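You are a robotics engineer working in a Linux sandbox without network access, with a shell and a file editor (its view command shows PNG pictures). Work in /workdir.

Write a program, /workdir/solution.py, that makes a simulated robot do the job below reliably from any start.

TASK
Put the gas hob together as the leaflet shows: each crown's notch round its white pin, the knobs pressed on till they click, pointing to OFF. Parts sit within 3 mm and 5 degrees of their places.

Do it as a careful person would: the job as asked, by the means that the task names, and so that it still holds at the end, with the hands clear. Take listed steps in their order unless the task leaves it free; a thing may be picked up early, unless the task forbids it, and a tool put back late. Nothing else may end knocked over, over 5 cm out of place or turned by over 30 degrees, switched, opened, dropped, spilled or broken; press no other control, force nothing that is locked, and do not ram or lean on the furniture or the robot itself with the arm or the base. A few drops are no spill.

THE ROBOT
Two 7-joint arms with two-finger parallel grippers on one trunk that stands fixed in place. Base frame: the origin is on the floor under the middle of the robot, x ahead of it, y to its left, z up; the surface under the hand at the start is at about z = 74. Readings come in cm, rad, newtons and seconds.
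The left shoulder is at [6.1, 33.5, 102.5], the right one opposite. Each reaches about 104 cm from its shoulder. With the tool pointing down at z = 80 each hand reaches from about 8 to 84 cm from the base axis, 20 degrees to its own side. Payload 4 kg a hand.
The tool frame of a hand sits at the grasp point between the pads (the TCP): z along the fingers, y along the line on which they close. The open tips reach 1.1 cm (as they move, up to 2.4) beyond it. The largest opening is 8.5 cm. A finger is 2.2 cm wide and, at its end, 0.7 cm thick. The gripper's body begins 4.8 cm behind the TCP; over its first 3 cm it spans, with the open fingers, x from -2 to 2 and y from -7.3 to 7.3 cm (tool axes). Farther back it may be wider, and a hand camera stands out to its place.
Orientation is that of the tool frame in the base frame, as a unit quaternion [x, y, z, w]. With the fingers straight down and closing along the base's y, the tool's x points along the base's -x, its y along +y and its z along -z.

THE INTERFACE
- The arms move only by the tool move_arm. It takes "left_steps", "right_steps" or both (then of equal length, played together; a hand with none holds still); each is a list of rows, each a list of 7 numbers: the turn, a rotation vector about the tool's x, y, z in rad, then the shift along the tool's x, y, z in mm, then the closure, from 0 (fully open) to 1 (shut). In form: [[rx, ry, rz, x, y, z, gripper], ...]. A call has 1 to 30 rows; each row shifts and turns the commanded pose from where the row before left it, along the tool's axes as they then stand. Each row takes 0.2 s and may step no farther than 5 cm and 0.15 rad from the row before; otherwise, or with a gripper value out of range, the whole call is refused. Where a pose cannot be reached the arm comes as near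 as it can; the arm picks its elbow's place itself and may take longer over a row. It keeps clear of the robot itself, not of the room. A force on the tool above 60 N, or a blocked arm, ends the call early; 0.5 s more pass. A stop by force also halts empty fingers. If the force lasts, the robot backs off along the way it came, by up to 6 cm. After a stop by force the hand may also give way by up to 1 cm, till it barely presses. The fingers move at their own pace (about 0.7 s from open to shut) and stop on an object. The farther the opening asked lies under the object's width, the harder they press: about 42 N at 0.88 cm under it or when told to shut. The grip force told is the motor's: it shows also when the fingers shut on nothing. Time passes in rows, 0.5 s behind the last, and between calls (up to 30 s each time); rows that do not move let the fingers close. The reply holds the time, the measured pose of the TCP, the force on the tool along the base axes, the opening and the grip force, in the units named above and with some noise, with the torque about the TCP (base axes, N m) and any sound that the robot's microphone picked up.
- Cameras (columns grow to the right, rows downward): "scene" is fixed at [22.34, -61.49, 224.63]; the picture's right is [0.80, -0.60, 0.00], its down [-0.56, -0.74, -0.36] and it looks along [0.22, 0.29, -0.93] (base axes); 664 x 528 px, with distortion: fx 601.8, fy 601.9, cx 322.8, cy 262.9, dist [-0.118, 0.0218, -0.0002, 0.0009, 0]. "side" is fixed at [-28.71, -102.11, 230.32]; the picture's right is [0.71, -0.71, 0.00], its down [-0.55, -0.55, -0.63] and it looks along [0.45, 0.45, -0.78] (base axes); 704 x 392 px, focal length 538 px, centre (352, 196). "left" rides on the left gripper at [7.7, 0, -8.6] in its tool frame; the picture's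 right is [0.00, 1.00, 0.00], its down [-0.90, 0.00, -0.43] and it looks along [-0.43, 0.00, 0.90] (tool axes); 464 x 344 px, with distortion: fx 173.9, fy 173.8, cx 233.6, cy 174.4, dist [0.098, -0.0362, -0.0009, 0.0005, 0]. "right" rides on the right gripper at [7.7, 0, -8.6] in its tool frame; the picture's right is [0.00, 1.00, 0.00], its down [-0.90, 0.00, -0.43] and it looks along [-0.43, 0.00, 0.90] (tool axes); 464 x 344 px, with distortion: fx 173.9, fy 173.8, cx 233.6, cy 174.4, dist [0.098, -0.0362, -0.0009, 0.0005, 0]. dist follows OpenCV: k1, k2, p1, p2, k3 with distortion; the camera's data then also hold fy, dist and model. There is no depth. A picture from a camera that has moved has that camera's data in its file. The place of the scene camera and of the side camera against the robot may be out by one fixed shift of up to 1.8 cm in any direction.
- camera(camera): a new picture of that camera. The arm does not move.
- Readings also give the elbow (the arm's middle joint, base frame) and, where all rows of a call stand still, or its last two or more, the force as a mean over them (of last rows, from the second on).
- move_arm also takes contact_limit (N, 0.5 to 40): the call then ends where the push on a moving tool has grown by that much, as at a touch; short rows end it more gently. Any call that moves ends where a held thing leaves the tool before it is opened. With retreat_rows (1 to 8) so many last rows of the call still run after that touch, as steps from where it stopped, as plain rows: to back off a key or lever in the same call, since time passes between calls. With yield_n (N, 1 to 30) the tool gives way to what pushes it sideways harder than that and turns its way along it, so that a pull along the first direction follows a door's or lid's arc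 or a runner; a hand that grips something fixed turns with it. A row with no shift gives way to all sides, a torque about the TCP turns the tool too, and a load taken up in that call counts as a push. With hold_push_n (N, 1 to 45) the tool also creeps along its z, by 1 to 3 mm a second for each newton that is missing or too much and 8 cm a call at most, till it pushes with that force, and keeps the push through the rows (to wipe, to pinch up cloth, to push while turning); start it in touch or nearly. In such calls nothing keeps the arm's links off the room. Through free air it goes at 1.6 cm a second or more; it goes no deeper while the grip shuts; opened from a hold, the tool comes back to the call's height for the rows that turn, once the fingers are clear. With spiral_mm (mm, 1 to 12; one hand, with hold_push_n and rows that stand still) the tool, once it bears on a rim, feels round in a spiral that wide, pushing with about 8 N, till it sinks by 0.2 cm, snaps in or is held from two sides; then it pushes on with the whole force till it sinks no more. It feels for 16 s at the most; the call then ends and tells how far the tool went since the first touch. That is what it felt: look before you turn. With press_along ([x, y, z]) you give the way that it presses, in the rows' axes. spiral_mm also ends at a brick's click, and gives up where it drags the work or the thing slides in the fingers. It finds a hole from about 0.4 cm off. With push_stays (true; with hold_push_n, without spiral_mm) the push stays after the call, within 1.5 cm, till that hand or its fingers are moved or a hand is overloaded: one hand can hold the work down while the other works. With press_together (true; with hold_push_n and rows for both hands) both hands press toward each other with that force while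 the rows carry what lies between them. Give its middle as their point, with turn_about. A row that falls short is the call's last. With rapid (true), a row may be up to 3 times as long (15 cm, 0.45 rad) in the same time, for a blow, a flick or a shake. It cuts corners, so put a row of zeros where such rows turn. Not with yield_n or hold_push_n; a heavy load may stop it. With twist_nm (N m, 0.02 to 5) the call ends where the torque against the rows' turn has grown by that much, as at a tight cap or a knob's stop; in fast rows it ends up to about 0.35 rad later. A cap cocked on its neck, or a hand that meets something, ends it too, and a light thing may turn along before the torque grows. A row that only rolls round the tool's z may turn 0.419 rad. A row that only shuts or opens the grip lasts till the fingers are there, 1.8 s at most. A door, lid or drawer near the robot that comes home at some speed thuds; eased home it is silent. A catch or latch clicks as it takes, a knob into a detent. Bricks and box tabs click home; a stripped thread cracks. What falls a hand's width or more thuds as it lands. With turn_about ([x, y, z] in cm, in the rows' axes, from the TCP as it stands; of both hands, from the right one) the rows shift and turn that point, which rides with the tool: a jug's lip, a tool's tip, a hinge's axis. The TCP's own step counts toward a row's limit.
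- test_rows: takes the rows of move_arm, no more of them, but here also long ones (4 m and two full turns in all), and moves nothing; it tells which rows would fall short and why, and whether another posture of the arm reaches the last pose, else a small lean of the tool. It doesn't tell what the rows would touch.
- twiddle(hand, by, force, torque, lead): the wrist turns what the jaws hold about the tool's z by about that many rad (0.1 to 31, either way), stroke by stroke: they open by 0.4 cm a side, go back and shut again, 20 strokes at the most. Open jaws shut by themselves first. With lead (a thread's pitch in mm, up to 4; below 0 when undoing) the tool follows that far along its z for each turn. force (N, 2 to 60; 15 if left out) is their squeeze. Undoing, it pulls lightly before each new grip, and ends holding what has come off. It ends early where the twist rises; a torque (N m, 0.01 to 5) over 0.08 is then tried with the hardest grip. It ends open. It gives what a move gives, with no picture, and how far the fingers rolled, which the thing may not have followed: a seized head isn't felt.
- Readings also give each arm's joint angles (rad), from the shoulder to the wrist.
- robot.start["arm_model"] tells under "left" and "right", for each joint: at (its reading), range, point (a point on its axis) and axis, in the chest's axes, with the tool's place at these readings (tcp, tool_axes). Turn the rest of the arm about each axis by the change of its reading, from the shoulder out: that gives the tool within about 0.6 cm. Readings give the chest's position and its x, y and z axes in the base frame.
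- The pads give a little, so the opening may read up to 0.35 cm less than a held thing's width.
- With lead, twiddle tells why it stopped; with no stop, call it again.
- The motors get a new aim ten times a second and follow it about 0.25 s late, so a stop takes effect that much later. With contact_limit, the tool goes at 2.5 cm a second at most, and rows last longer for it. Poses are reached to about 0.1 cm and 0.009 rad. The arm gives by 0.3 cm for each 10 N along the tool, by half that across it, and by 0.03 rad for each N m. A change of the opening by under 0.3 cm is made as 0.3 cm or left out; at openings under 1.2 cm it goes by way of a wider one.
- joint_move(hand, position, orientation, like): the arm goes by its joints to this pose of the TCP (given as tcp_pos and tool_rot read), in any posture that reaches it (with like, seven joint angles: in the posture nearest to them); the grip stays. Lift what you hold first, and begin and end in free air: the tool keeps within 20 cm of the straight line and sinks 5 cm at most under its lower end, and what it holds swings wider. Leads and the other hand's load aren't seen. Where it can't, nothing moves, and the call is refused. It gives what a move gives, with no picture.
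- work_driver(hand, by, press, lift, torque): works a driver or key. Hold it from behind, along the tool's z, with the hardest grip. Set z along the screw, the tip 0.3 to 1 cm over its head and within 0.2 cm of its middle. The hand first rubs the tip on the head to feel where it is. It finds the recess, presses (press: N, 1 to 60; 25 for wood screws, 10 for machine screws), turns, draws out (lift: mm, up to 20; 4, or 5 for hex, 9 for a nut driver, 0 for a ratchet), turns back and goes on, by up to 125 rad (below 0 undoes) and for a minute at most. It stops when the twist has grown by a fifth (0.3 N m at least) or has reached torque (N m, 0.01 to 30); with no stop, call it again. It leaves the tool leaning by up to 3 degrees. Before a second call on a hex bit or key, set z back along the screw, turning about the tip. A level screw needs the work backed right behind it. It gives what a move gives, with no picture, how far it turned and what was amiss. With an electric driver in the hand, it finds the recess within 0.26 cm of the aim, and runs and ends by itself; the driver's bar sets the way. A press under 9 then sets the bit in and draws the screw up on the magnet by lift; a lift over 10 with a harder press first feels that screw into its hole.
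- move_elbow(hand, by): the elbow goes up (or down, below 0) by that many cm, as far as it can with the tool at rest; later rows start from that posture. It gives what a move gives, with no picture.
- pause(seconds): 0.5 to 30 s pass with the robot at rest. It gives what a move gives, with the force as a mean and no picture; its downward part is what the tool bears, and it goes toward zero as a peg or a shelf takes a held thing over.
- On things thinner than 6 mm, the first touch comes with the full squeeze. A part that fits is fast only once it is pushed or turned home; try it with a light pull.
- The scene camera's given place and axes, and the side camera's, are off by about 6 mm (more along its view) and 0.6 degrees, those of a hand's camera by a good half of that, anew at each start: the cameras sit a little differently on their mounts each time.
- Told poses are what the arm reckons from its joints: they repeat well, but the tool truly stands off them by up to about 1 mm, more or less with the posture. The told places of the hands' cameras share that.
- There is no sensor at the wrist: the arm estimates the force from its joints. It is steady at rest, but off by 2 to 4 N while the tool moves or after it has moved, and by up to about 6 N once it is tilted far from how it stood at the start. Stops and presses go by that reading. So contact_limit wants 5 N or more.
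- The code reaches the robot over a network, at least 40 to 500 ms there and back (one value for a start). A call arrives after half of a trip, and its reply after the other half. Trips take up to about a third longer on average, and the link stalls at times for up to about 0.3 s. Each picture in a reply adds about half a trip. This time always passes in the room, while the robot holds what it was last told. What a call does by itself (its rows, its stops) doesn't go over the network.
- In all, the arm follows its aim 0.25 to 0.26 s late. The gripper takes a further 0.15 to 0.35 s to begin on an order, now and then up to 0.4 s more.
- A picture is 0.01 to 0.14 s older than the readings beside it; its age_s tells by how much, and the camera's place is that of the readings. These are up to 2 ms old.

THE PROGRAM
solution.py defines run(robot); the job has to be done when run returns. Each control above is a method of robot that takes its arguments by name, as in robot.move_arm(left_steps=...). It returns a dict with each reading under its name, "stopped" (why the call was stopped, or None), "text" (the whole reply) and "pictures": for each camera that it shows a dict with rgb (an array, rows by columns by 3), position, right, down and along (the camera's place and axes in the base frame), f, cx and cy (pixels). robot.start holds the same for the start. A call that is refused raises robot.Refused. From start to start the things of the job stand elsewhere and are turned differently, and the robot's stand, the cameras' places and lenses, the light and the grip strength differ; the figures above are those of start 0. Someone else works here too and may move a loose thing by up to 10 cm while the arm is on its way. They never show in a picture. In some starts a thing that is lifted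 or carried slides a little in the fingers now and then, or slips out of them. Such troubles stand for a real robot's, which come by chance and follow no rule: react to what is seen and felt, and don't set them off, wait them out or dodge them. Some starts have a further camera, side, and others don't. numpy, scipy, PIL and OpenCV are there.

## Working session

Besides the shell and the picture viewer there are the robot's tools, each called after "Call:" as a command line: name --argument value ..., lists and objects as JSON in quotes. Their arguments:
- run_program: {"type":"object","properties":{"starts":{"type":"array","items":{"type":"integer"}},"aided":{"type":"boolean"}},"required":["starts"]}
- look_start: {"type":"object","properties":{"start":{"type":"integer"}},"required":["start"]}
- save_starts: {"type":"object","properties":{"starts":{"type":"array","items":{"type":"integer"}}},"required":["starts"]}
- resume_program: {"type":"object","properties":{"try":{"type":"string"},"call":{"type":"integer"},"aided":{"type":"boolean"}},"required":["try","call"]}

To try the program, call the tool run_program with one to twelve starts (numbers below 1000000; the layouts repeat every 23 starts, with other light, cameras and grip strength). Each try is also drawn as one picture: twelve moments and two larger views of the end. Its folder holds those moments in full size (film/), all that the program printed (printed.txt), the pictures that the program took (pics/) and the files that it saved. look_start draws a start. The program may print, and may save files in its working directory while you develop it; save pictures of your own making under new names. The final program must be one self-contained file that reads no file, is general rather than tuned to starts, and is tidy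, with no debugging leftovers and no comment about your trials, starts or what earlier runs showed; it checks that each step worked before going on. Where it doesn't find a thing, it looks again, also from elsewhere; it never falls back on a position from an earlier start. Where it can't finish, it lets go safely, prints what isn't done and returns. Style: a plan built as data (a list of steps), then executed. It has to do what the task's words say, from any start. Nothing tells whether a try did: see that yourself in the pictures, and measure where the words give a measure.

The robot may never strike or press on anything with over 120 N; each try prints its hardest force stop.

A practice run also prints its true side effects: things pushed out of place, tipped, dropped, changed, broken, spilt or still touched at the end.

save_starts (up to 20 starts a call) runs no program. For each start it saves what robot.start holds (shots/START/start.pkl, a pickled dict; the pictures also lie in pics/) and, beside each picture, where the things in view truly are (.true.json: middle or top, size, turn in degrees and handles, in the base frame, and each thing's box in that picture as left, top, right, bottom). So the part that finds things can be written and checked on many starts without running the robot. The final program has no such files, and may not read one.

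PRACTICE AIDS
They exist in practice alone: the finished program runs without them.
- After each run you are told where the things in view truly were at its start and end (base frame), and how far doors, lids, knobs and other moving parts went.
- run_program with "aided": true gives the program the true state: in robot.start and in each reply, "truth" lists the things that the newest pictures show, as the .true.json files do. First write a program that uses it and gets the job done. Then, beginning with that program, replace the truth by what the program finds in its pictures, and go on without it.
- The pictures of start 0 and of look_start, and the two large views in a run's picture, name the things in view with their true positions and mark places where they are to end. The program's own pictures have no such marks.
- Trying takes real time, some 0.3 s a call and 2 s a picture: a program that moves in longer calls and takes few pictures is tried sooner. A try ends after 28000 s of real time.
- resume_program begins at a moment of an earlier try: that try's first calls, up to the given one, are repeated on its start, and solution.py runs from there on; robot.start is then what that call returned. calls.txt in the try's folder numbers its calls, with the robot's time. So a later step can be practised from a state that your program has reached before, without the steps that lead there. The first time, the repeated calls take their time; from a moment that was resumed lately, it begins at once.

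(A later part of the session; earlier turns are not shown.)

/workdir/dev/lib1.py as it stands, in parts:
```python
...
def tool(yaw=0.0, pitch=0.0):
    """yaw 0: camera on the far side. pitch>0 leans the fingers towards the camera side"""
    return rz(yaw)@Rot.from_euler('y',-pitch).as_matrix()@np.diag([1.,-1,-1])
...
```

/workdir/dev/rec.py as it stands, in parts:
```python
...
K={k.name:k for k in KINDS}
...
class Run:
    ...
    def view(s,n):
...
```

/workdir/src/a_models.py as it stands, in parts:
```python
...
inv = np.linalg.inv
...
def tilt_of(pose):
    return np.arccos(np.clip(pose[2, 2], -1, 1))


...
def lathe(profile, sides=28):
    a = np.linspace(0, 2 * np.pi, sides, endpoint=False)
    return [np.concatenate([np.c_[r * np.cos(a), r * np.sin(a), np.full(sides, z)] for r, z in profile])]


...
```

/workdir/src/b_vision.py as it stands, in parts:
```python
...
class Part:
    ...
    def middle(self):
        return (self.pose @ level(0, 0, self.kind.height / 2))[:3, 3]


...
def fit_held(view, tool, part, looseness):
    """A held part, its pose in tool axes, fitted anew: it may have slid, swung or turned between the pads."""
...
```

Call:
run_program --starts '[4,6,7,8,9,11,12,13,14,15,16,17]' --aided true

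```text
start 4: the program ran to its end; ended at 448 s after 239 calls; force stops 0; side effects: none; picture: runs/011_start4/film.png
truly, at the start (base frame, cm): small burner crown middle [90.7, 13.7, 74.8], turned 179.0 degrees; small burner cap middle [55.8, -62.9, 74.7], turned -86.0 degrees; pan support middle [51.0, 10.7, 76.3], turned 2.0 degrees; medium burner crown middle [59.7, 30.3, 74.8], turned 148.0 degrees; medium burner cap middle [83.4, -55.3, 74.7], turned 63.0 degrees; pan support middle [72.7, 11.8, 76.3], turned -86.0 degrees; large burner crown middle [73.0, 24.9, 74.8], turned -61.0 degrees; large burner cap middle [58.0, -51.9, 74.7], turned -85.0 degrees; pan support middle [72.5, -40.7, 76.3], turned -90.0 degrees; knob bezel middle [50.6, -37.6, 74.4], turned 78.0 degrees; knob bezel middle [74.5, -51.4, 74.4], turned -169.0 degrees; knob bezel middle [49.6, 23.3, 74.4], turned -105.0 degrees; hob knob middle [54.3, -44.5, 75.4], turned 169.0 degrees; hob knob middle [64.8, -64.6, 75.4], turned -95.0 degrees; hob knob middle [84.9, -41.1, 75.4], turned 132.0 degrees; gas hob middle [65.0, -15.0, 77.0], turned -90.0 degrees
truly, at the end (base frame, cm): small burner crown middle [57.1, -6.5, 79.4], turned -90.0 degrees; small burner cap middle [57.0, -14.0, 78.7], turned 55.0 degrees; pan support middle [51.0, 10.7, 76.3], turned 2.0 degrees; medium burner crown middle [73.0, -6.5, 79.4], turned -92.0 degrees; medium burner cap middle [73.0, -6.5, 80.3], turned 94.0 degrees; pan support middle [72.7, 11.8, 76.3], turned -86.0 degrees; large burner crown middle [73.0, -23.6, 79.4], turned -90.0 degrees; large burner cap middle [58.0, -51.9, 74.7], turned -85.0 degrees; pan support middle [72.5, -40.7, 76.3], turned -90.0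 degrees; knob bezel middle [50.6, -37.6, 74.4], turned 78.0 degrees; knob bezel middle [74.5, -51.4, 74.4], turned -169.0 degrees; knob bezel middle [49.6, 23.3, 74.4], turned -105.0 degrees; hob knob middle [54.3, -44.5, 75.4], turned 169.0 degrees; hob knob middle [64.8, -64.6, 75.4], turned -95.0 degrees; hob knob middle [84.9, -41.1, 75.4], turned 132.0 degrees
medium crown on the medium burner: the medium crown has slipped out of the fingers
medium cap on the medium burner: the medium cap does not go down into its seat
small cap on the small burner: the small cap does not go down into its seat
small cap on the small burner: the small cap does not go down into its seat
small cap on the small burner: the small cap does not go down into its seat
small cap on the small burner: the small cap does not go down into its seat
small cap on the small burner: the small cap does not go down into its seat
small cap on the small burner: the small cap does not go down into its seat
Stopped: the small cap on the small burner could not be done.

start 6: the program ran to its end; ended at 607 s after 259 calls; force stops 0; side effects: none; picture: runs/011_start6/film.png
truly, at the start (base frame, cm): small burner crown middle [91.6, 37.6, 74.8], turned 70.0 degrees; small burner cap middle [72.5, -57.5, 74.7], turned 170.0 degrees; pan support middle [55.5, 22.1, 76.3], turned -94.0 degrees; medium burner crown middle [53.9, 43.8, 74.8], turned 167.0 degrees; medium burner cap middle [59.3, -31.7, 74.7], turned -125.0 degrees; pan support middle [77.6, 25.7, 76.3], turned -102.0 degrees; large burner crown middle [53.2, 34.6, 74.8], turned -179.0 degrees; large burner cap middle [64.9, -60.3, 74.7], turned -9.0 degrees; pan support middle [72.8, -32.4, 76.3], turned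 -92.0 degrees; knob bezel middle [53.2, -56.3, 74.4], turned 40.0 degrees; knob bezel middle [74.2, -49.1, 74.4], turned -31.0 degrees; knob bezel middle [65.9, 36.1, 74.4], turned 87.0 degrees; hob knob middle [59.7, -44.5, 75.4], turned -129.0 degrees; hob knob middle [85.3, -46.9, 75.4], turned -15.0 degrees; hob knob middle [48.6, -46.8, 75.4], turned -102.0 degrees; gas hob middle [65.0, -5.0, 77.0], turned -90.0 degrees
truly, at the end (base frame, cm): small burner crown middle [57.2, 3.5, 79.4], turned -90.0 degrees; small burner cap middle [57.2, 3.5, 80.3], turned -143.0 degrees; pan support middle [57.3, 3.5, 80.3], turned -90.0 degrees; medium burner crown middle [73.0, 3.4, 79.4], turned -90.0 degrees; medium burner cap middle [73.0, 3.4, 80.3], turned -65.0 degrees; pan support middle [73.0, 3.6, 80.3], turned -90.0 degrees; large burner crown middle [73.0, -13.6, 79.4], turned -90.0 degrees; large burner cap middle [73.0, -13.5, 80.3], turned 34.0 degrees; pan support middle [73.1, -13.5, 80.3], turned -90.0 degrees; knob bezel middle [55.1, -19.0, 78.4], turned 85.0 degrees; knob bezel middle [58.9, -13.9, 78.4], turned -2.0 degrees; knob bezel middle [55.0, -8.7, 78.4], turned 41.0 degrees; hob knob middle [55.0, -8.6, 80.4], turned -90.0 degrees; hob knob middle [55.0, -19.0, 80.4], turned -90.0 degrees; hob knob middle [58.8, -13.8, 80.4], turned -90.0 degrees

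start 7: the program ran to its end; ended at 572 s after 267 calls; force stops 0; side effects: none; picture: runs/011_start7/film.png
truly, at the start (base frame, cm): small burner crown middle [75.2, 37.7, 74.8], turned 161.0 degrees; small burner cap middle [81.1, -55.1, 74.7], turned -90.0 degrees; pan support middle [64.0, 16.3, 76.3], turned 82.0 degrees; medium burner crown middle [61.0, 29.0, 74.8], turned 180.0 degrees; medium burner cap middle [87.5, -38.9, 74.7], turned 148.0 degrees; pan support middle [82.3, 19.6, 76.3], turned 3.0 degrees; large burner crown middle [65.5, 40.0, 74.8], turned -68.0 degrees; large burner cap middle [63.6, -63.7, 74.7], turned 84.0 degrees; pan support middle [68.6, -37.2, 76.3], turned -100.0 degrees; knob bezel middle [47.7, -32.5, 74.4], turned -151.0 degrees; knob bezel middle [69.2, -55.3, 74.4], turned -17.0 degrees; knob bezel middle [52.8, 45.4, 74.4], turned 80.0 degrees; hob knob middle [53.7, -59.0, 75.4], turned -2.0 degrees; hob knob middle [54.6, -36.7, 75.4], turned 66.0 degrees; hob knob middle [76.2, -49.1, 75.4], turned 8.0 degrees; gas hob middle [65.0, -10.0, 77.0], turned -90.0 degrees
truly, at the end (base frame, cm): small burner crown middle [57.3, -1.5, 79.4], turned -89.0 degrees; small burner cap middle [57.3, -1.5, 80.3], turned -46.0 degrees; pan support middle [57.2, -1.5, 80.3], turned 90.0 degrees; medium burner crown middle [73.1, -1.5, 79.4], turned -91.0 degrees; medium burner cap middle [73.1, -1.4, 80.3], turned 177.0 degrees; pan support middle [73.0, -1.6, 80.3], turned 0.0 degrees; large burner crown middle [73.1, -18.5, 79.4], turned -90.0 degrees; large burner cap middle [73.1, -18.5, 80.3], turned 130.0 degrees; pan support middle [73.0, -18.4, 80.3], turned -90.0 degrees; knob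 bezel middle [58.8, -18.8, 78.4], turned -136.0 degrees; knob bezel middle [54.9, -24.0, 78.4], turned 14.0 degrees; knob bezel middle [55.1, -13.6, 78.4], turned 18.0 degrees; hob knob middle [55.0, -24.0, 80.4], turned -90.0 degrees; hob knob middle [55.0, -13.6, 80.4], turned -90.0 degrees; hob knob middle [58.8, -18.8, 80.4], turned -90.0 degrees
knob on the left spindle: the knob is no longer where it was

start 8: the program ran to its end; ended at 391 s after 207 calls; force stops 0; side effects: none; picture: runs/011_start8/film.png
truly, at the start (base frame, cm): small burner crown middle [52.2, 38.0, 74.8], turned -174.0 degrees; small burner cap middle [87.6, -50.1, 74.7], turned -115.0 degrees; pan support middle [57.3, 21.3, 76.3], turned -86.0 degrees; medium burner crown middle [72.3, 38.7, 74.8], turned -48.0 degrees; medium burner cap middle [91.5, -30.5, 74.7], turned 34.0 degrees; pan support middle [78.1, 25.5, 76.3], turned -82.0 degrees; large burner crown middle [61.3, 34.4, 74.8], turned -134.0 degrees; large burner cap middle [50.9, -29.1, 74.7], turned 132.0 degrees; pan support middle [73.1, -33.4, 76.3], turned -95.0 degrees; knob bezel middle [51.4, -49.3, 74.4], turned 137.0 degrees; knob bezel middle [89.5, -39.6, 74.4], turned -95.0 degrees; knob bezel middle [55.2, 46.1, 74.4], turned 144.0 degrees; hob knob middle [61.5, -29.1, 75.4], turned -99.0 degrees; hob knob middle [56.8, -60.6, 75.4], turned -164.0 degrees; hob knob middle [77.4, -45.0, 75.4], turned 138.0 degrees; gas hob middle [65.0, -5.0, 77.0], turned -90.0 degrees
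truly, at the end (base frame, cm): small burner crown middle [57.2, 3.5, 79.4], turned -92.0 degrees; small burner cap middle [56.9, -4.0, 78.7], turned -30.0 degrees; pan support middle [57.3, 21.3, 76.3], turned -86.0 degrees; medium burner crown middle [73.0, 3.4, 79.4], turned -91.0 degrees; medium burner cap middle [73.0, 3.4, 80.3], turned 50.0 degrees; pan support middle [78.1, 25.5, 76.3], turned -82.0 degrees; large burner crown middle [73.0, -13.5, 79.4], turned -91.0 degrees; large burner cap middle [50.9, -29.1, 74.7], turned 132.0 degrees; pan support middle [73.1, -33.4, 76.3], turned -95.0 degrees; knob bezel middle [51.4, -49.3, 74.4], turned 137.0 degrees; knob bezel middle [89.5, -39.6, 74.4], turned -95.0 degrees; knob bezel middle [55.2, 46.1, 74.4], turned 144.0 degrees; hob knob middle [61.5, -29.1, 75.4], turned -99.0 degrees; hob knob middle [56.8, -60.6, 75.4], turned -164.0 degrees; hob knob middle [77.4, -45.0, 75.4], turned 138.0 degrees
small cap on the small burner: the small cap does not go down into its seat
small cap on the small burner: the small cap does not go down into its seat
small cap on the small burner: the small cap does not go down into its seat
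small cap on the small burner: the small cap does not go down into its seat
small cap on the small burner: the small cap does not go down into its seat
small cap on the small burner: the small cap does not go down into its seat
Stopped: the small cap on the small burner could not be done.

start 9: the program ran to its end; ended at 714 s after 285 calls; force stops 0; side effects: none; picture: runs/011_start9/film.png
truly, at the start (base frame, cm): small burner crown middle [57.4, 45.7, 74.8], turned 118.0 degrees; small burner cap middle [60.0, -27.4, 74.7], turned 176.0 degrees; pan support middle [54.1, 22.4, 76.3], turned -92.0 degrees; medium burner crown middle [65.9, 26.7, 74.8], turned 92.0 degrees; medium burner cap middle [90.4, -49.1, 74.7], turned 100.0 degrees; pan support middle [91.1, 34.4, 76.3], turned -62.0 degrees; large burner crown middle [73.2, 37.2, 74.8], turned -41.0 degrees; large burner cap middle [63.0, -57.2, 74.7], turned -11.0 degrees; pan support middle [79.5, -33.5, 76.3], turned 169.0 degrees; knob bezel middle [46.9, -31.7, 74.4], turned -61.0 degrees; knob bezel middle [57.2, -37.3, 74.4], turned -27.0 degrees; knob bezel middle [58.5, 35.4, 74.4], turned -73.0 degrees; hob knob middle [61.7, -43.8, 75.4], turned 95.0 degrees; hob knob middle [52.5, -52.8, 75.4], turned -37.0 degrees; hob knob middle [46.4, -52.8, 75.4], turned -10.0 degrees; gas hob middle [65.0, -5.0, 77.0], turned -90.0 degrees
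truly, at the end (base frame, cm): small burner crown middle [57.2, 3.5, 79.4], turned -90.0 degrees; small burner cap middle [57.2, 3.5, 80.3], turned 147.0 degrees; pan support middle [57.3, 3.5, 80.3], turned -89.0 degrees; medium burner crown middle [73.1, 3.5, 79.4], turned -90.0 degrees; medium burner cap middle [73.0, 3.4, 80.3], turned 145.0 degrees; pan support middle [73.0, 3.4, 80.3], turned -90.0 degrees; large burner crown middle [73.0, -13.5, 79.4], turned -90.0 degrees; large burner cap middle [73.1, -13.5, 80.3], turned 47.0 degrees; pan support middle [73.0, -13.5, 80.3], turned -180.0 degrees; knob bezel middle [58.8, -13.9, 78.4], turned -33.0 degrees; knob bezel middle [55.0, -19.0, 78.4], turned -12.0 degrees; knob bezel middle [55.0, -8.7, 78.4], turned -146.0 degrees; hob knob middle [55.0, -8.6, 80.4], turned -90.0 degrees; hob knob middle [58.8, -13.8, 80.4], turned -90.0 degrees; hob knob middle [55.0, -19.0, 80.4], turned -90.0 degrees
large cap on the large burner: the fingers did not close on the large cap as they should
bezel on the left spindle: the left hand can't go that way

start 11: the program ran to its end; ended at 165 s after 68 calls; force stops 0; side effects: none; picture: runs/011_start11/film.png
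truly, at the start (base frame, cm): small burner crown middle [86.2, 23.2, 74.8], turned -171.0 degrees; small burner cap middle [52.0, -49.0, 74.7], turned -103.0 degrees; pan support middle [56.9, 26.1, 76.3], turned 168.0 degrees; medium burner crown middle [51.6, 40.3, 74.8], turned 176.0 degrees; medium burner cap middle [69.6, -49.8, 74.7], turned -102.0 degrees; pan support middle [74.2, 22.0, 76.3], turned -90.0 degrees; large burner crown middle [71.9, 46.7, 74.8], turned -129.0 degrees; large burner cap middle [81.1, -45.7, 74.7], turned 103.0 degrees; pan support middle [68.3, -32.1, 76.3], turned -83.0 degrees; knob bezel middle [46.6, -33.5, 74.4], turned -91.0 degrees; knob bezel middle [80.8, -27.0, 74.4], turned -160.0 degrees; knob bezel middle [70.8, 33.3, 74.4], turned -115.0 degrees; hob knob middle [59.0, -57.7, 75.4], turned 48.0 degrees; hob knob middle [53.0, -29.3, 75.4], turned 143.0 degrees; hob knob middle [55.8, -37.0, 75.4], turned 58.0 degrees; gas hob middle [65.0, -5.0, 77.0], turned -90.0 degrees
truly, at the end (base frame, cm): small burner crown middle [57.3, 3.4, 79.4], turned -90.0 degrees; small burner cap middle [52.0, -49.0, 74.7], turned -103.0 degrees; pan support middle [56.9, 26.1, 76.3], turned 168.0 degrees; medium burner crown middle [73.1, 3.5, 79.4], turned -91.0 degrees; medium burner cap middle [69.6, -49.8, 74.7], turned -102.0 degrees; pan support middle [74.2, 22.0, 76.3], turned -90.0 degrees; large burner crown middle [71.9, 46.7, 74.8], turned -129.0 degrees; large burner cap middle [81.1, -45.7, 74.7], turned 103.0 degrees; pan support middle [68.3, -32.1, 76.3], turned -83.0 degrees; knob bezel middle [46.6, -33.5, 74.4], turned -91.0 degrees; knob bezel middle [80.8, -27.0, 74.4], turned -160.0 degrees; knob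 bezel middle [70.8, 33.3, 74.4], turned -115.0 degrees; hob knob middle [59.0, -57.7, 75.4], turned 48.0 degrees; hob knob middle [53.0, -29.3, 75.4], turned 143.0 degrees; hob knob middle [55.8, -37.0, 75.4], turned 58.0 degrees
large crown on the large burner: the left hand can't go that way
large crown on the large burner: the left hand can't go that way
large crown on the large burner: the left hand can't go that way
large crown on the large burner: the left hand can't go that way
large crown on the large burner: the left hand can't go that way
large crown on the large burner: the left hand can't go that way
Stopped: the large crown on the large burner could not be done.

start 12: the program ran to its end; ended at 599 s after 292 calls; force stops 0; side effects: none; picture: runs/011_start12/film.png
truly, at the start (base frame, cm): small burner crown middle [72.4, 51.4, 74.8], turned -77.0 degrees; small burner cap middle [78.1, -53.4, 74.7], turned 134.0 degrees; pan support middle [54.2, 26.4, 76.3], turned -89.0 degrees; medium burner crown middle [54.2, 50.2, 74.8], turned -121.0 degrees; medium burner cap middle [89.7, -36.3, 74.7], turned 107.0 degrees; pan support middle [73.7, 27.3, 76.3], turned -99.0 degrees; large burner crown middle [55.4, 38.8, 74.8], turned 178.0 degrees; large burner cap middle [73.8, -41.7, 74.7], turned -149.0 degrees; pan support middle [76.1, -28.4, 76.3], turned -93.0 degrees; knob bezel middle [54.5, -25.2, 74.4], turned 48.0 degrees; knob bezel middle [62.9, -30.3, 74.4], turned -165.0 degrees; knob bezel middle [67.8, 44.3, 74.4], turned 63.0 degrees; hob knob middle [54.5, -43.6, 75.4], turned -21.0 degrees; hob knob middle [47.7, -43.2, 75.4], turned 31.0 degrees; hob knob middle [60.7, -36.7, 75.4], turned -153.0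 degrees; gas hob middle [65.0, 0.0, 77.0], turned -90.0 degrees
truly, at the end (base frame, cm): small burner crown middle [57.2, 8.5, 79.4], turned -91.0 degrees; small burner cap middle [57.3, 8.5, 80.3], turned -151.0 degrees; pan support middle [57.2, 8.4, 80.3], turned -90.0 degrees; medium burner crown middle [73.1, 8.5, 79.4], turned -90.0 degrees; medium burner cap middle [73.0, 8.5, 80.3], turned 135.0 degrees; pan support middle [73.0, 8.6, 80.3], turned -89.0 degrees; large burner crown middle [73.1, -8.5, 79.4], turned -91.0 degrees; large burner cap middle [73.1, -8.5, 80.3], turned -132.0 degrees; pan support middle [73.0, -8.5, 80.3], turned -90.0 degrees; knob bezel middle [58.8, -8.8, 78.4], turned 65.0 degrees; knob bezel middle [55.0, -14.0, 78.4], turned -150.0 degrees; knob bezel middle [55.0, -3.6, 78.4], turned 17.0 degrees; hob knob middle [55.0, -14.0, 80.4], turned -90.0 degrees; hob knob middle [58.8, -8.8, 80.4], turned -90.0 degrees; hob knob middle [55.0, -3.6, 80.4], turned -90.0 degrees
small cap on the small burner: the small cap does not go down into its seat
large cap on the large burner: the large cap does not go down into its seat

start 13: the program ran to its end; ended at 658 s after 263 calls; force stops 0; side effects: none; picture: runs/011_start13/film.png
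truly, at the start (base frame, cm): small burner crown middle [82.0, 45.0, 74.8], turned 132.0 degrees; small burner cap middle [64.5, -50.0, 74.7], turned 178.0 degrees; pan support middle [55.8, 31.9, 76.3], turned -86.0 degrees; medium burner crown middle [59.9, 45.8, 74.8], turned -85.0 degrees; medium burner cap middle [93.0, -34.7, 74.7], turned -58.0 degrees; pan support middle [77.8, 28.1, 76.3], turned -64.0 degrees; large burner crown middle [68.2, 44.5, 74.8], turned -172.0 degrees; large burner cap middle [67.5, -41.5, 74.7], turned -90.0 degrees; pan support middle [70.7, -28.9, 76.3], turned -88.0 degrees; knob bezel middle [53.4, -21.8, 74.4], turned 179.0 degrees; knob bezel middle [55.6, -31.4, 74.4], turned 131.0 degrees; knob bezel middle [52.3, 52.7, 74.4], turned 122.0 degrees; hob knob middle [76.9, -41.2, 75.4], turned 171.0 degrees; hob knob middle [53.9, -44.6, 75.4], turned -140.0 degrees; hob knob middle [47.3, -29.9, 75.4], turned -4.0 degrees; gas hob middle [65.0, 0.0, 77.0], turned -90.0 degrees
truly, at the end (base frame, cm): small burner crown middle [57.3, 8.5, 79.4], turned -92.0 degrees; small burner cap middle [57.3, 8.5, 80.3], turned -124.0 degrees; pan support middle [73.0, 8.5, 80.3], turned -90.0 degrees; medium burner crown middle [73.1, 8.5, 79.4], turned -91.0 degrees; medium burner cap middle [73.1, 8.5, 80.3], turned -28.0 degrees; pan support middle [57.2, 8.5, 80.3], turned -90.0 degrees; large burner crown middle [73.1, -8.5, 79.4], turned -92.0 degrees; large burner cap middle [73.1, -8.5, 80.3], turned -44.0 degrees; pan support middle [73.0, -8.4, 80.3], turned -90.0 degrees; knob bezel middle [58.9, -8.8, 78.4], turned 148.0 degrees; knob bezel middle [55.1, -14.0, 78.4], turned 147.0 degrees; knob bezel middle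 [55.0, -3.6, 78.4], turned 75.0 degrees; hob knob middle [58.8, -8.8, 80.4], turned -90.0 degrees; hob knob middle [55.0, -14.0, 80.4], turned -90.0 degrees; hob knob middle [55.0, -3.6, 80.4], turned -90.0 degrees

start 14: the program ran to its end; ended at 659 s after 323 calls; force stops 0; side effects: none; picture: runs/011_start14/film.png
truly, at the start (base frame, cm): small burner crown middle [60.8, 33.6, 74.8], turned 80.0 degrees; small burner cap middle [62.2, -47.4, 74.7], turned -117.0 degrees; pan support middle [59.8, 21.7, 76.3], turned 3.0 degrees; medium burner crown middle [59.0, 41.1, 74.8], turned 164.0 degrees; medium burner cap middle [79.4, -38.3, 74.7], turned -35.0 degrees; pan support middle [77.7, 26.6, 76.3], turned -64.0 degrees; large burner crown middle [97.1, 25.8, 74.8], turned 16.0 degrees; large burner cap middle [71.8, -50.1, 74.7], turned -73.0 degrees; pan support middle [93.1, -46.0, 76.3], turned 105.0 degrees; knob bezel middle [57.9, -30.2, 74.4], turned 64.0 degrees; knob bezel middle [71.5, -40.7, 74.4], turned -15.0 degrees; knob bezel middle [68.2, 48.6, 74.4], turned -37.0 degrees; hob knob middle [58.6, -39.7, 75.4], turned 121.0 degrees; hob knob middle [60.8, -60.6, 75.4], turned 38.0 degrees; hob knob middle [69.6, -28.4, 75.4], turned 147.0 degrees; gas hob middle [70.0, -5.0, 77.0], turned -90.0 degrees
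truly, at the end (base frame, cm): small burner crown middle [62.2, 3.5, 79.4], turned -89.0 degrees; small burner cap middle [62.2, 3.5, 80.3], turned -86.0 degrees; pan support middle [62.2, 3.5, 80.3], turned 0.0 degrees; medium burner crown middle [78.0, 3.5, 79.4], turned -90.0 degrees; medium burner cap middle [78.0, 3.5, 80.3], turned 10.0 degrees; pan support middle [78.0, 3.5, 80.3], turned -90.0 degrees; large burner crown middle [78.0, -13.5, 79.4], turned -91.0 degrees; large burner cap middle [78.1, -13.5, 80.3], turned -41.0 degrees; pan support middle [78.1, -13.5, 80.3], turned 90.0 degrees; knob bezel middle [63.8, -13.8, 78.4], turned 93.0 degrees; knob bezel middle [60.0, -19.0, 78.4], turned 1.0 degrees; knob bezel middle [60.0, -8.6, 78.4], turned -141.0 degrees; hob knob middle [63.8, -13.8, 80.4], turned -90.0 degrees; hob knob middle [60.0, -19.0, 80.4], turned -90.0 degrees; hob knob middle [60.0, -8.6, 80.4], turned -90.0 degrees
small cap on the small burner: the small cap does not go down into its seat
large cap on the large burner: no large cap is to be found
large cap on the large burner: no large cap is to be found
large cap on the large burner: no large cap is to be found
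DOES NOT SIT large cap on the large burner

start 15: the program ran to its end; ended at 427 s after 233 calls; force stops 0; side effects: none; picture: runs/011_start15/film.png
truly, at the start (base frame, cm): small burner crown middle [72.2, 36.6, 74.8], turned -146.0 degrees; small burner cap middle [52.2, -59.2, 74.7], turned 53.0 degrees; pan support middle [53.7, 26.3, 76.3], turned 87.0 degrees; medium burner crown middle [58.9, 46.1, 74.8], turned -64.0 degrees; medium burner cap middle [73.6, -60.0, 74.7], turned -26.0 degrees; pan support middle [72.8, 23.3, 76.3], turned -80.0 degrees; large burner crown middle [93.2, 22.1, 74.8], turned 91.0 degrees; large burner cap middle [86.0, -40.1, 74.7], turned -113.0 degrees; pan support middle [72.6, -32.1, 76.3], turned -89.0 degrees; knob bezel middle [52.7, -30.9, 74.4], turned -23.0 degrees; knob bezel middle [59.5, -28.4, 74.4], turned 15.0 degrees; knob bezel middle [49.2, 38.2, 74.4], turned 52.0 degrees; hob knob middle [59.0, -37.5, 75.4], turned -49.0 degrees; hob knob middle [56.8, -48.7, 75.4], turned 135.0 degrees; hob knob middle [94.2, -45.5, 75.4], turned 98.0 degrees; gas hob middle [65.0, -5.0, 77.0], turned -90.0 degrees
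truly, at the end (base frame, cm): small burner crown middle [57.2, 3.5, 79.4], turned -90.0 degrees; small burner cap middle [56.8, -4.1, 78.7], turned -168.0 degrees; pan support middle [53.7, 26.3, 76.3], turned 87.0 degrees; medium burner crown middle [73.0, 3.6, 79.4], turned -90.0 degrees; medium burner cap middle [73.1, 3.6, 80.3], turned 21.0 degrees; pan support middle [72.8, 23.3, 76.3], turned -80.0 degrees; large burner crown middle [73.0, -13.5, 79.4], turned -91.0 degrees; large burner cap middle [86.0, -40.1, 74.7], turned -113.0 degrees; pan support middle [72.6, -32.1, 76.3], turned -89.0 degrees; knob bezel middle [52.7, -30.9, 74.4], turned -23.0 degrees; knob bezel middle [59.5, -28.4, 74.4], turned 15.0 degrees; knob bezel middle [49.2, 38.2, 74.4], turned 52.0 degrees; hob knob middle [59.0, -37.5, 75.4], turned -49.0 degrees; hob knob middle [56.8, -48.7, 75.4], turned 135.0 degrees; hob knob middle [94.2, -45.5, 75.4], turned 98.0 degrees
medium crown on the medium burner: the fingers did not close on the medium crown as they should
small cap on the small burner: the small cap does not go down into its seat
small cap on the small burner: the small cap does not go down into its seat
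small cap on the small burner: the small cap does not go down into its seat
small cap on the small burner: the small cap does not go down into its seat
small cap on the small burner: the small cap does not go down into its seat
small cap on the small burner: the small cap does not go down into its seat
Stopped: the small cap on the small burner could not be done.

start 16: the program ran to its end; ended at 509 s after 247 calls; force stops 0; side effects: none; picture: runs/011_start16/film.png
truly, at the start (base frame, cm): small burner crown middle [68.8, 31.0, 74.8], turned 36.0 degrees; small burner cap middle [86.0, -47.9, 74.7], turned -73.0 degrees; pan support middle [56.4, 16.0, 76.3], turned -93.0 degrees; medium burner crown middle [72.0, 45.5, 74.8], turned -131.0 degrees; medium burner cap middle [87.9, -26.1, 74.7], turned -11.0 degrees; pan support middle [79.2, 16.2, 76.3], turned -87.0 degrees; large burner crown middle [50.4, 29.4, 74.8], turned -49.0 degrees; large burner cap middle [75.5, -51.4, 74.7], turned 43.0 degrees; pan support middle [71.4, -37.4, 76.3], turned -76.0 degrees; knob bezel middle [48.2, -37.7, 74.4], turned 178.0 degrees; knob bezel middle [57.1, -33.5, 74.4], turned -2.0 degrees; knob bezel middle [85.2, 33.1, 74.4], turned 165.0 degrees; hob knob middle [54.3, -44.0, 75.4], turned -83.0 degrees; hob knob middle [64.4, -57.1, 75.4], turned 108.0 degrees; hob knob middle [51.6, -50.5, 75.4], turned 33.0 degrees; gas hob middle [65.0, -10.0, 77.0], turned -90.0 degrees
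truly, at the end (base frame, cm): small burner crown middle [57.3, -1.5, 79.4], turned -91.0 degrees; small burner cap middle [57.3, -1.5, 80.3], turned -27.0 degrees; pan support middle [73.0, -1.6, 80.3], turned -180.0 degrees; medium burner crown middle [73.1, -1.5, 79.4], turned -91.0 degrees; medium burner cap middle [73.1, -1.5, 80.3], turned 19.0 degrees; pan support middle [57.3, -1.5, 80.3], turned -90.0 degrees; large burner crown middle [73.1, -18.5, 79.4], turned -90.0 degrees; large burner cap middle [73.1, -18.5, 80.3], turned 72.0 degrees; pan support middle [73.0, -18.5, 80.3], turned -90.0 degrees; knob bezel middle [54.9, -24.0, 78.4], turned -168.0 degrees; knob bezel middle [58.8, -18.8, 78.4], turned 29.0 degrees; knob bezel middle [55.1, -13.6, 78.4], turned 125.0 degrees; hob knob middle [55.0, -13.6, 80.4], turned -90.0 degrees; hob knob middle [55.0, -24.0, 80.4], turned -90.0 degrees; hob knob middle [58.8, -18.8, 80.4], turned -90.0 degrees

start 17: the program ran to its end; ended at 375 s after 166 calls; force stops 0; side effects: none; picture: runs/011_start17/film.png
truly, at the start (base frame, cm): small burner crown middle [69.0, 39.6, 74.8], turned -50.0 degrees; small burner cap middle [50.2, -41.7, 74.7], turned -57.0 degrees; pan support middle [56.4, 26.5, 76.3], turned 177.0 degrees; medium burner crown middle [50.8, 41.7, 74.8], turned -9.0 degrees; medium burner cap middle [83.0, -43.7, 74.7], turned -46.0 degrees; pan support middle [83.2, 31.7, 76.3], turned -64.0 degrees; large burner crown middle [77.7, 51.2, 74.8], turned -142.0 degrees; large burner cap middle [61.1, -51.5, 74.7], turned 17.0 degrees; pan support middle [77.5, -29.3, 76.3], turned 16.0 degrees; knob bezel middle [53.9, -24.7, 74.4], turned 169.0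 degrees; knob bezel middle [63.0, -28.6, 74.4], turned -15.0 degrees; knob bezel middle [63.7, 49.7, 74.4], turned 144.0 degrees; hob knob middle [71.7, -50.5, 75.4], turned 8.0 degrees; hob knob middle [72.3, -42.5, 75.4], turned 57.0 degrees; hob knob middle [62.7, -34.6, 75.4], turned -178.0 degrees; gas hob middle [65.0, 0.0, 77.0], turned -90.0 degrees
truly, at the end (base frame, cm): small burner crown middle [57.2, 8.5, 79.4], turned -90.0 degrees; small burner cap middle [57.2, 8.5, 80.3], turned 36.0 degrees; pan support middle [56.4, 26.5, 76.3], turned 177.0 degrees; medium burner crown middle [73.0, 8.6, 79.4], turned -91.0 degrees; medium burner cap middle [73.0, 8.5, 80.3], turned -15.0 degrees; pan support middle [83.2, 31.7, 76.3], turned -64.0 degrees; large burner crown middle [73.1, -8.5, 79.4], turned -90.0 degrees; large burner cap middle [61.1, -51.5, 74.7], turned 17.0 degrees; pan support middle [77.5, -29.3, 76.3], turned 16.0 degrees; knob bezel middle [53.9, -24.7, 74.4], turned 169.0 degrees; knob bezel middle [63.0, -28.6, 74.4], turned -15.0 degrees; knob bezel middle [63.7, 49.7, 74.4], turned 144.0 degrees; hob knob middle [71.7, -50.5, 75.4], turned 8.0 degrees; hob knob middle [72.3, -42.5, 75.4], turned 57.0 degrees; hob knob middle [62.7, -34.6, 75.4], turned -178.0 degrees
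small cap on the small burner: the small cap does not go down into its seat
large cap on the large burner: no large cap is to be found
large cap on the large burner: no large cap is to be found
large cap on the large burner: no large cap is to be found
large cap on the large burner: no large cap is to be found
large cap on the large burner: no large cap is to be found
large cap on the large burner: no large cap is to be found
Stopped: the large cap on the large burner could not be done.
```

```bash
cd /workdir; for s in 4 8 15 12 17; do echo == $s; grep -E 'lower [a-z]* cap|fit_held small cap 0.3|< regard.*small cap' runs/011_start$s/trace.txt | sed -E 's/in hand \[[^]]*\]//; s/cpu.*//' | cut -c1-200 | head -7; done; grep -A14 -m1 '> seat_part.*small cap' runs/011_start8/trace.txt | sed -E 's/ q \[[^]]*\]//' | cut -c1-220
```

```text
== 4
  lower medium cap touch True miss [0.02 0.03 0.7 ]
  lower medium cap touch True miss [0.01 0.04 0.73]
  lower medium cap touch True miss [0.04 0.03 1.16]
  lower medium cap touch True miss [0.03 0.06 0.51]
  fit_held small cap 0.3 shift [ 0.16  0.   -0.27] tilt 0.9 turn -0.0 s 1.00
< regard ([ 64.99 -15.03  77.96] yaw 0.10) held <small cap [52.14 -6.46 81.47] yaw 30.2 tilt 0.8 s 1.00>  truth [52.1, -6.5, 82.0] yaw -24.0 tilt 1 ERR [0.05 0.04 0.17] dyaw  
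  lower small cap touch True miss [0.06 0.01 0.82]
== 8
  lower medium cap touch True miss [-0.02 -0.02  0.6 ]
  fit_held small cap 0.3 shift [ 0.3  -0.   -0.29] tilt 0.6 turn 0.0 s 1.00
< regard ([65.02 -5.11 78.06] yaw -0.12) held <small cap [57.53 10.6  81.41] yaw 14.5 tilt 1.0 s 1.00>  truth [57.5, 10.7, 81.8] yaw -83.0 tilt 0 ERR [ 0.04 -0.1   0.31] dyaw  
  lower small cap touch True miss [-0.06  0.03  0.7 ]
  fit_held small cap 0.3 shift [-0.    0.    0.01] tilt 0.3 turn 0.0 s 1.00
< regard ([65.05 -5.1  78.01] yaw -0.12) held <small cap [50.17  3.46 80.77] yaw 15.0 tilt 0.3 s 1.00>  truth [50.1, 3.5, 81.2] yaw -83.0 tilt 0 ERR [ 0.08 -0.03  0.27] dyaw  
  lower small cap touch True miss [-0.03  0.03  0.79]
== 15
  lower medium cap touch True miss [0.05 0.07 0.61]
  fit_held small cap 0.3 shift [ 0.23  0.01 -0.25] tilt 1.7 turn 0.0 s 1.00
< regard ([65.06 -5.   78.02] yaw 0.07) held <small cap [52.39  3.63 81.34] yaw 29.8 tilt 1.6 s 1.00>  truth [52.3, 3.6, 81.8] yaw 113.0 tilt 0 ERR [0.1  0.05 0.24] dyaw  
  lower small cap touch True miss [-0.04  0.06  0.75]
  fit_held small cap 0.3 shift [ 0.02  0.   -0.02] tilt 0.2 turn -0.0 s 0.97
< regard ([65.06 -5.01 78.01] yaw 0.07) held <small cap [52.24  3.55 81.22] yaw 29.9 tilt 0.2 s 0.97>  truth [52.1, 3.5, 81.7] yaw 113.0 tilt 2 ERR [0.14 0.05 0.22] dyaw  
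  lower small cap touch True miss [0.03 0.02 0.77]
== 12
  lower medium cap touch True miss [ 0.04 -0.03  0.65]
  fit_held small cap 0.3 shift [ 0.18 -0.01 -0.25] tilt 1.8 turn 0.0 s 1.00
< regard ([65.03  0.07 77.97] yaw 0.16) held <small cap [52.46  8.7  81.39] yaw 44.9 tilt 1.8 s 1.00>  truth [52.5, 8.6, 81.9] yaw -164.0 tilt 0 ERR [-0.02  0.12  0.19] dyaw  
  lower small cap touch True miss [-0.02  0.03  0.72]
  fit_held small cap 0.3 shift [-0.01 -0.    0.02] tilt 0.2 turn -0.0 s 0.97
< regard ([65.04  0.07 77.99] yaw 0.15) held <small cap [50.2   8.58 80.83] yaw 45.0 tilt 0.3 s 0.96>  truth [50.2, 8.5, 81.3] yaw -164.0 tilt 2 ERR [0.01 0.09 0.23] dyaw  
  lower small cap touch True miss [0.04 0.09 0.72]
== 17
  lower medium cap touch True miss [0.06 0.   0.59]
  fit_held small cap 0.3 shift [ 0.2   0.01 -0.29] tilt 1.5 turn 0.0 s 1.00
< regard ([65.09 -0.04 78.05] yaw 0.03) held <small cap [50.32  8.61 81.19] yaw 45.3 tilt 1.6 s 1.00>  truth [50.2, 8.6, 81.6] yaw 5.0 tilt 1 ERR [0.14 0.02 0.29] dyaw  
  lower small cap touch True miss [-0.02  0.06  0.77]
  fit_held small cap 0.3 shift [ 0.03  0.   -0.04] tilt 0.5 turn -0.0 s 1.00
< regard ([65.05 -0.04 78.06] yaw 0.02) held <small cap [50.19  8.48 80.94] yaw 45.2 tilt 0.3 s 1.00>  truth [50.1, 8.5, 81.4] yaw 5.0 tilt 1 ERR [ 0.09 -0.01  0.24] dyaw  
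  lower small cap touch True miss [0.06 0.08 0.73]
> seat_part right ([57.21  3.45 79.56] yaw 14.94) small cap on the small burner
  #87 move_arm right n=5  t 192.9 [87.01, -49.99, 84.12] F [-1.5, 0.1, -2.9] op 4.55 40.8 
  #88 move_arm right n=27  t 198.8 [56.98, 10.45, 83.81] F [-1.0, 1.0, -0.6] op 4.55 40.4 
> regard right
  #89 camera right pic 28
  fit_held small cap 0.012 shift [-0.    0.   -0.01] tilt 0.0 turn 0.0 s 0.48
  fit_held small cap 0.3 shift [ 0.3  -0.   -0.29] tilt 0.6 turn 0.0 s 1.00
< regard ([65.02 -5.11 78.06] yaw -0.12) held <small cap [57.53 10.6  81.41] yaw 14.5 tilt 1.0 s 1.00> in hand [-0.672 -0.003  2.393] truth [57.5, 10.7, 81.8] yaw -83.0 tilt 0 ERR [ 0.04 -0.1   0.31] dyaw  cpu 0.1
  #90 move_arm right n=8  t 201.3 [56.75, 3.23, 83.31] F [-1.1, 0.0, -0.8] op 4.55 40.6 
  #91 move_arm right n=9 {'contact_limit': 6.0} t 203.8 [56.56, 3.26, 82.42] F [-1.7, -0.3, 1.7] op 4.55 40.5 stopped in row 9 (right hand): TOUCH
  lower small cap touch True miss [-0.06  0.03  0.7 ]
  #92 move_arm right n=2  t 204.9 [56.56, 3.27, 83.48] F [-1.2, 1.0, -1.5] op 4.55 40.3 
  #93 move_arm right n=8  t 207.2 [49.6, 3.29, 83.21] F [-0.7, 0.6, -2.4] op 4.55 40.5 
> regard right
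  #94 camera right pic 29
```

```bash
cd /workdir; cat > dev/t_cap.py <<'EOF'
from rec import *
import sys,dataclasses
D=[]
for a in sys.argv[1:]:
    n,st=a.split(':')
    R=Run(n,st);last=None
    for note in R.notes:
        if note[0]=='regard' and K[note[2]].family=='cap' and note[1]-(last or -99)>7:
            v=R.view(note[1]);k=K[note[2]]
            D.append((a,v,k,note[3]))
        if note[0]=='regard': last=note[1]
print(len(D))
def ev(prof,verbose=False):
    E=[]
    for a,v,k,p in D:
        r=k.radius
        solid=lathe([(r-a_,z) if a_<1 else (0.6*r,z) for a_,z in prof])+lathe([(r-1.2,0),(r-1.2,0.54)])
        k2=dataclasses.replace(k,model=[("any",solid)])
        q=fit_held(v,v.tool,Part(k2,p),0.3)
        E.append([*(q.middle()-Part(k,p).middle()),np.degrees(tilt_of(inv(p)@q.pose)),q.share])
        if verbose: print(a,k.name,np.degrees(np.arcsin(v.tool[2,0])).round(),np.round(E[-1],2))
    E=np.array(E);print(prof,np.median(E,0),np.median(np.abs(E-np.median(E,0)),0)*1.5)
for prof in ([(0,0.54),(0,1.22),(1,1.35)],[(0,0.54),(0,1.15),(1,1.35)],[(0,0.54),(0,1.1),(0.1,1.22),(1,1.35)],[(-0.01,0.54),(-0.01,1.2),(1,1.35)],[(0,0.5),(0,1.22),(1,1.35)],[(0,0.54),(0,1.28),(1,1.35)]): ev(prof)
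ev([(0,0.54),(0,1.22),(1,1.35)],True)
EOF
python3 dev/t_cap.py 10:3 10:5 11:6 11:7 11:9 11:12 11:13 11:14 11:16 11:17
```

```text
33
[(0, 0.54), (0, 1.22), (1, 1.35)] [0.024 0.005 0.016 0.413 1.   ] [0.051 0.009 0.051 0.179 0.   ]
[(0, 0.54), (0, 1.15), (1, 1.35)] [ 0.051  0.005 -0.045  0.633  1.   ] [0.041 0.008 0.048 0.353 0.   ]
[(0, 0.54), (0, 1.1), (0.1, 1.22), (1, 1.35)] [ 0.067  0.005 -0.093  0.868  1.   ] [0.04  0.009 0.05  0.573 0.   ]
[(-0.01, 0.54), (-0.01, 1.2), (1, 1.35)] [0.006 0.004 0.034 0.481 1.   ] [0.048 0.009 0.051 0.224 0.   ]
[(0, 0.5), (0, 1.22), (1, 1.35)] [0.017 0.005 0.016 0.384 1.   ] [0.047 0.009 0.05  0.297 0.   ]
[(0, 0.54), (0, 1.28), (1, 1.35)] [0.004 0.005 0.074 0.534 1.   ] [0.046 0.009 0.047 0.336 0.   ]
10:3 medium cap 30.0 [ 0.01  0.02 -0.08  0.37  1.  ]
10:3 small cap 0.0 [ 0.01  0.01 -0.04  0.39  1.  ]
10:3 large cap 10.0 [ 0.02  0.01 -0.05  0.36  1.  ]
10:5 medium cap 30.0 [-0.16  0.01  0.24  0.68  1.  ]
10:5 small cap 0.0 [ 0.01  0.   -0.04  0.4   1.  ]
10:5 large cap 10.0 [ 0.05  0.01 -0.    0.49  0.98]
11:6 medium cap 20.0 [ 0.06 -0.   -0.03  0.42  1.  ]
11:6 small cap 10.0 [ 0.1  -0.   -0.01  0.31  1.  ]
11:6 large cap 10.0 [ 0.04  0.   -0.04  0.95  0.96]
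11:7 medium cap 20.0 [-0.06  0.01  0.05  0.45  1.  ]
11:7 small cap 20.0 [-0.08 -0.    0.08  0.41  1.  ]
11:7 large cap 10.0 [-0.01  0.    0.07  0.41  0.98]
11:9 medium cap 30.0 [0.02 0.02 0.01 0.64 1.  ]
11:9 small cap -0.0 [-0.02  0.01  0.04  0.36  1.  ]
11:9 large cap 10.0 [0.02 0.01 0.05 0.4  0.97]
11:12 medium cap 30.0 [ 0.09 -0.01 -0.03  0.52  1.  ]
11:12 small cap 10.0 [ 0.06 -0.   -0.01  0.16  1.  ]
11:12 small cap 0.0 [-0.06  0.01  0.07  0.03  1.  ]
11:12 large cap 10.0 [ 0.06 -0.01 -0.01  0.43  0.98]
11:12 large cap 10.0 [-0.01 -0.01  0.01  0.5   1.  ]
11:13 medium cap 30.0 [0.01 0.   0.03 0.29 1.  ]
11:13 small cap 0.0 [ 0.03 -0.    0.09  0.11  1.  ]
11:13 large cap 10.0 [ 0.04 -0.    0.04  0.14  0.98]
11:14 medium cap 30.0 [0.07 0.01 0.02 0.74 1.  ]
11:14 small cap 10.0 [0.03 0.   0.03 0.21 1.  ]
11:14 small cap 10.0 [-0.    0.    0.01  0.21  0.98]
11:14 large cap 20.0 [0.03 0.   0.02 0.54 1.  ]
11:16 medium cap 30.0 [0.01 0.01 0.05 0.58 1.  ]
11:16 small cap 20.0 [ 0.04 -0.    0.07  0.53  1.  ]
11:16 large cap 10.0 [0.06 0.01 0.03 0.56 0.97]
11:17 medium cap 20.0 [0.08 0.01 0.   0.99 1.  ]
11:17 small cap 0.0 [ 0.09  0.01 -0.05  0.04  1.  ]
11:17 small cap -0.0 [-0.01  0.01  0.05  0.99  1.  ]
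[(0, 0.54), (0, 1.22), (1, 1.35)] [0.024 0.005 0.016 0.413 1.   ] [0.051 0.009 0.051 0.179 0.   ]
```

```bash
cd /workdir; f() { sed -E 's/ q \[([^]]*)\]/ q[\1]/; s/cpu.*//' | cut -c1-${1:-330}; }; echo == 11; grep -B7 -m1 "^! .*can't go" runs/011_start11/trace.txt | f 420; echo == 9;  grep -B4 -m1 "^! .*can't go" runs/011_start9/trace.txt | f 420; echo == 9 close; grep -B7 -m1 "^! pick" runs/011_start9/trace.txt | f 220;  echo == 15 close; grep -B9 -m1 "^! pick" runs/011_start15/trace.txt | f 220
```

```text
== 11
> take_in view [71.984 46.938] 16
< take_in [<large crown [72.02 46.63 73.98] yaw 140.8 tilt 0.0 s 0.81>, <bezel [70.87 33.12 73.98] yaw -2.6 tilt 0.0 s 0.77>]  
< locate <large crown [72.02 46.63 73.98] yaw 140.8 tilt 0.0 s 0.81> truth [71.9, 46.7, 74.8] yaw -129.0 tilt 0 ERR [ 0.12 -0.07 -0.02] dyaw -0.2 
> choose <large crown [72.02 46.63 73.98] yaw 140.8 tilt 0.0 s 0.81> large crown on the large burner
< choose <left cost 1.72 final True w 6.0 lean 30 pick [71.8 46.9 76.4] yaw -54 put [ 72.6 -13.4  81. ] yaw -15>  
> pick <large crown [72.02 46.63 73.98] yaw 140.8 tilt 0.0 s 0.81> <left cost 1.72 final True w 6.0 lean 30 pick [71.8 46.9 76.4] yaw -54 put [ 72.6 -13.4  81. ] yaw -15>
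  #52 move_arm left n=15  t 131.6 [72.2, 47.67, 82.44] F [0.1, -0.6, 1.9] op 8.52 0.0 q[-0.83, 1.53, -1.74, 1.27, -1.53, -1.36, 3.06] left hand out of reach, approached as far as the arm can: row 8 (row 8: joint 7 at its end (1 is at the shoulder); short by 0.4 cm and 0.105 rad)
! pick: the left hand can't go that way
== 9
  #175 move_arm left n=1  t 442.6 [58.47, 35.38, 76.36] F [-0.3, 0.6, 2.8] op 3.99 44.6 q[2.62, -0.99, 2.37, 1.58, 0.82, 0.92, -0.51] 
< pick   
> seat_part left ([55.03 -8.61 77.98] yaw -45.06) bezel on the left spindle
  #176 move_arm left n=28  t 447.6 [56.28, 5.34, 86.06] F [-1.5, 1.1, 0.1] op 3.99 45.3 q[3.06, -1.24, 1.68, 1.31, 1.22, 1.56, -0.66] left hand out of reach, approached as far as the arm can: row 18 (row 18: joint 1 at its end (1 is at the shoulder); short by 2.2 cm and 0.035 rad)
! seat_part: the left hand can't go that way
== 9 close
> pick <large cap [ 63.03 -57.24  73.98] yaw -0.4 tilt 0.0 s 0.66> <right cost 0.21 final True w 6.0 lean 10 pick [ 62.9 -57.2  76.4] yaw -15 put [ 72.9 -13.6  82.1] yaw 15>
  #99 move_arm right n=8  t 260.2 [62.91, -57.22, 81.5] F [-0.4, -0.8, -1.1] op 8.51 0.1 q[-0.37, 0.84, 0.09, 1.37, -0.13, 0.76, 0.24] 
  #100 camera right pic 31
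  #101 move_arm right n=1  t 262.4 [62.94, -57.24, 81.51] F [0.2, -0.6, -0.5] op 7.26 0.1 q[-0.37, 0.84, 0.09, 1.37, -0.13, 0.76, 0.24] 
  #102 move_arm right n=16 {'contact_limit': 8.0} t 266.5 [62.85, -57.18, 76.33] F [-0.7, -0.7, 0.2] op 7.26 0.1 q[-0.37, 0.92, 0.08, 1.4, -0.14, 0.66, 0.25] 
  lower empty touch False miss [ 0.05 -0.02 -0.08]
  #103 move_arm right n=1  t 268.6 [62.86, -57.11, 76.57] F [-1.7, -1.2, 3.3] op 0.0 37.3 q[-0.38, 0.91, 0.07, 1.41, -0.14, 0.65, 0.25] 
! pick: the fingers did not close on the large cap as they should
== 15 close
> choose <medium crown [58.9  46.13 73.97] yaw -154.5 tilt 0.0 s 0.99> medium crown on the medium burner
< choose <left cost 0.62 final True w 5.3 lean 10 pick [58.7 46.1 76.4] yaw 11 put [72.9  3.6 81. ] yaw -15>  
> pick <medium crown [58.9  46.13 73.97] yaw -154.5 tilt 0.0 s 0.99> <left cost 0.62 final True w 5.3 lean 10 pick [58.7 46.1 76.4] yaw 11 put [72.9  3.6 81. ] yaw -15>
  #24 move_arm left n=7  t 59.6 [58.72, 46.07, 81.57] F [0.7, -1.1, 0.4] op 8.51 0.1 q[-0.58, 0.78, -0.53, 1.66, 0.59, 0.67, -0.42] 
  #25 camera left pic 11
  #26 move_arm left n=1  t 61.1 [58.71, 46.08, 81.57] F [0.6, -0.9, 0.2] op 6.53 0.1 q[-0.58, 0.77, -0.53, 1.66, 0.59, 0.67, -0.42] 
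  #27 move_arm left n=16 {'contact_limit': 8.0} t 64.9 [58.8, 46.12, 76.41] F [1.3, 0.7, 0.6] op 6.53 0.1 q[-0.55, 0.86, -0.48, 1.68, 0.66, 0.58, -0.48] 
  lower empty touch False miss [ 0.05  0.04 -0.03]
  #28 move_arm left n=1  t 66.8 [58.83, 46.11, 76.49] F [-0.2, -0.5, 2.1] op 0.0 29.8 q[-0.55, 0.86, -0.48, 1.68, 0.66, 0.58, -0.48] 
! pick: the fingers did not close on the medium crown as they should
```

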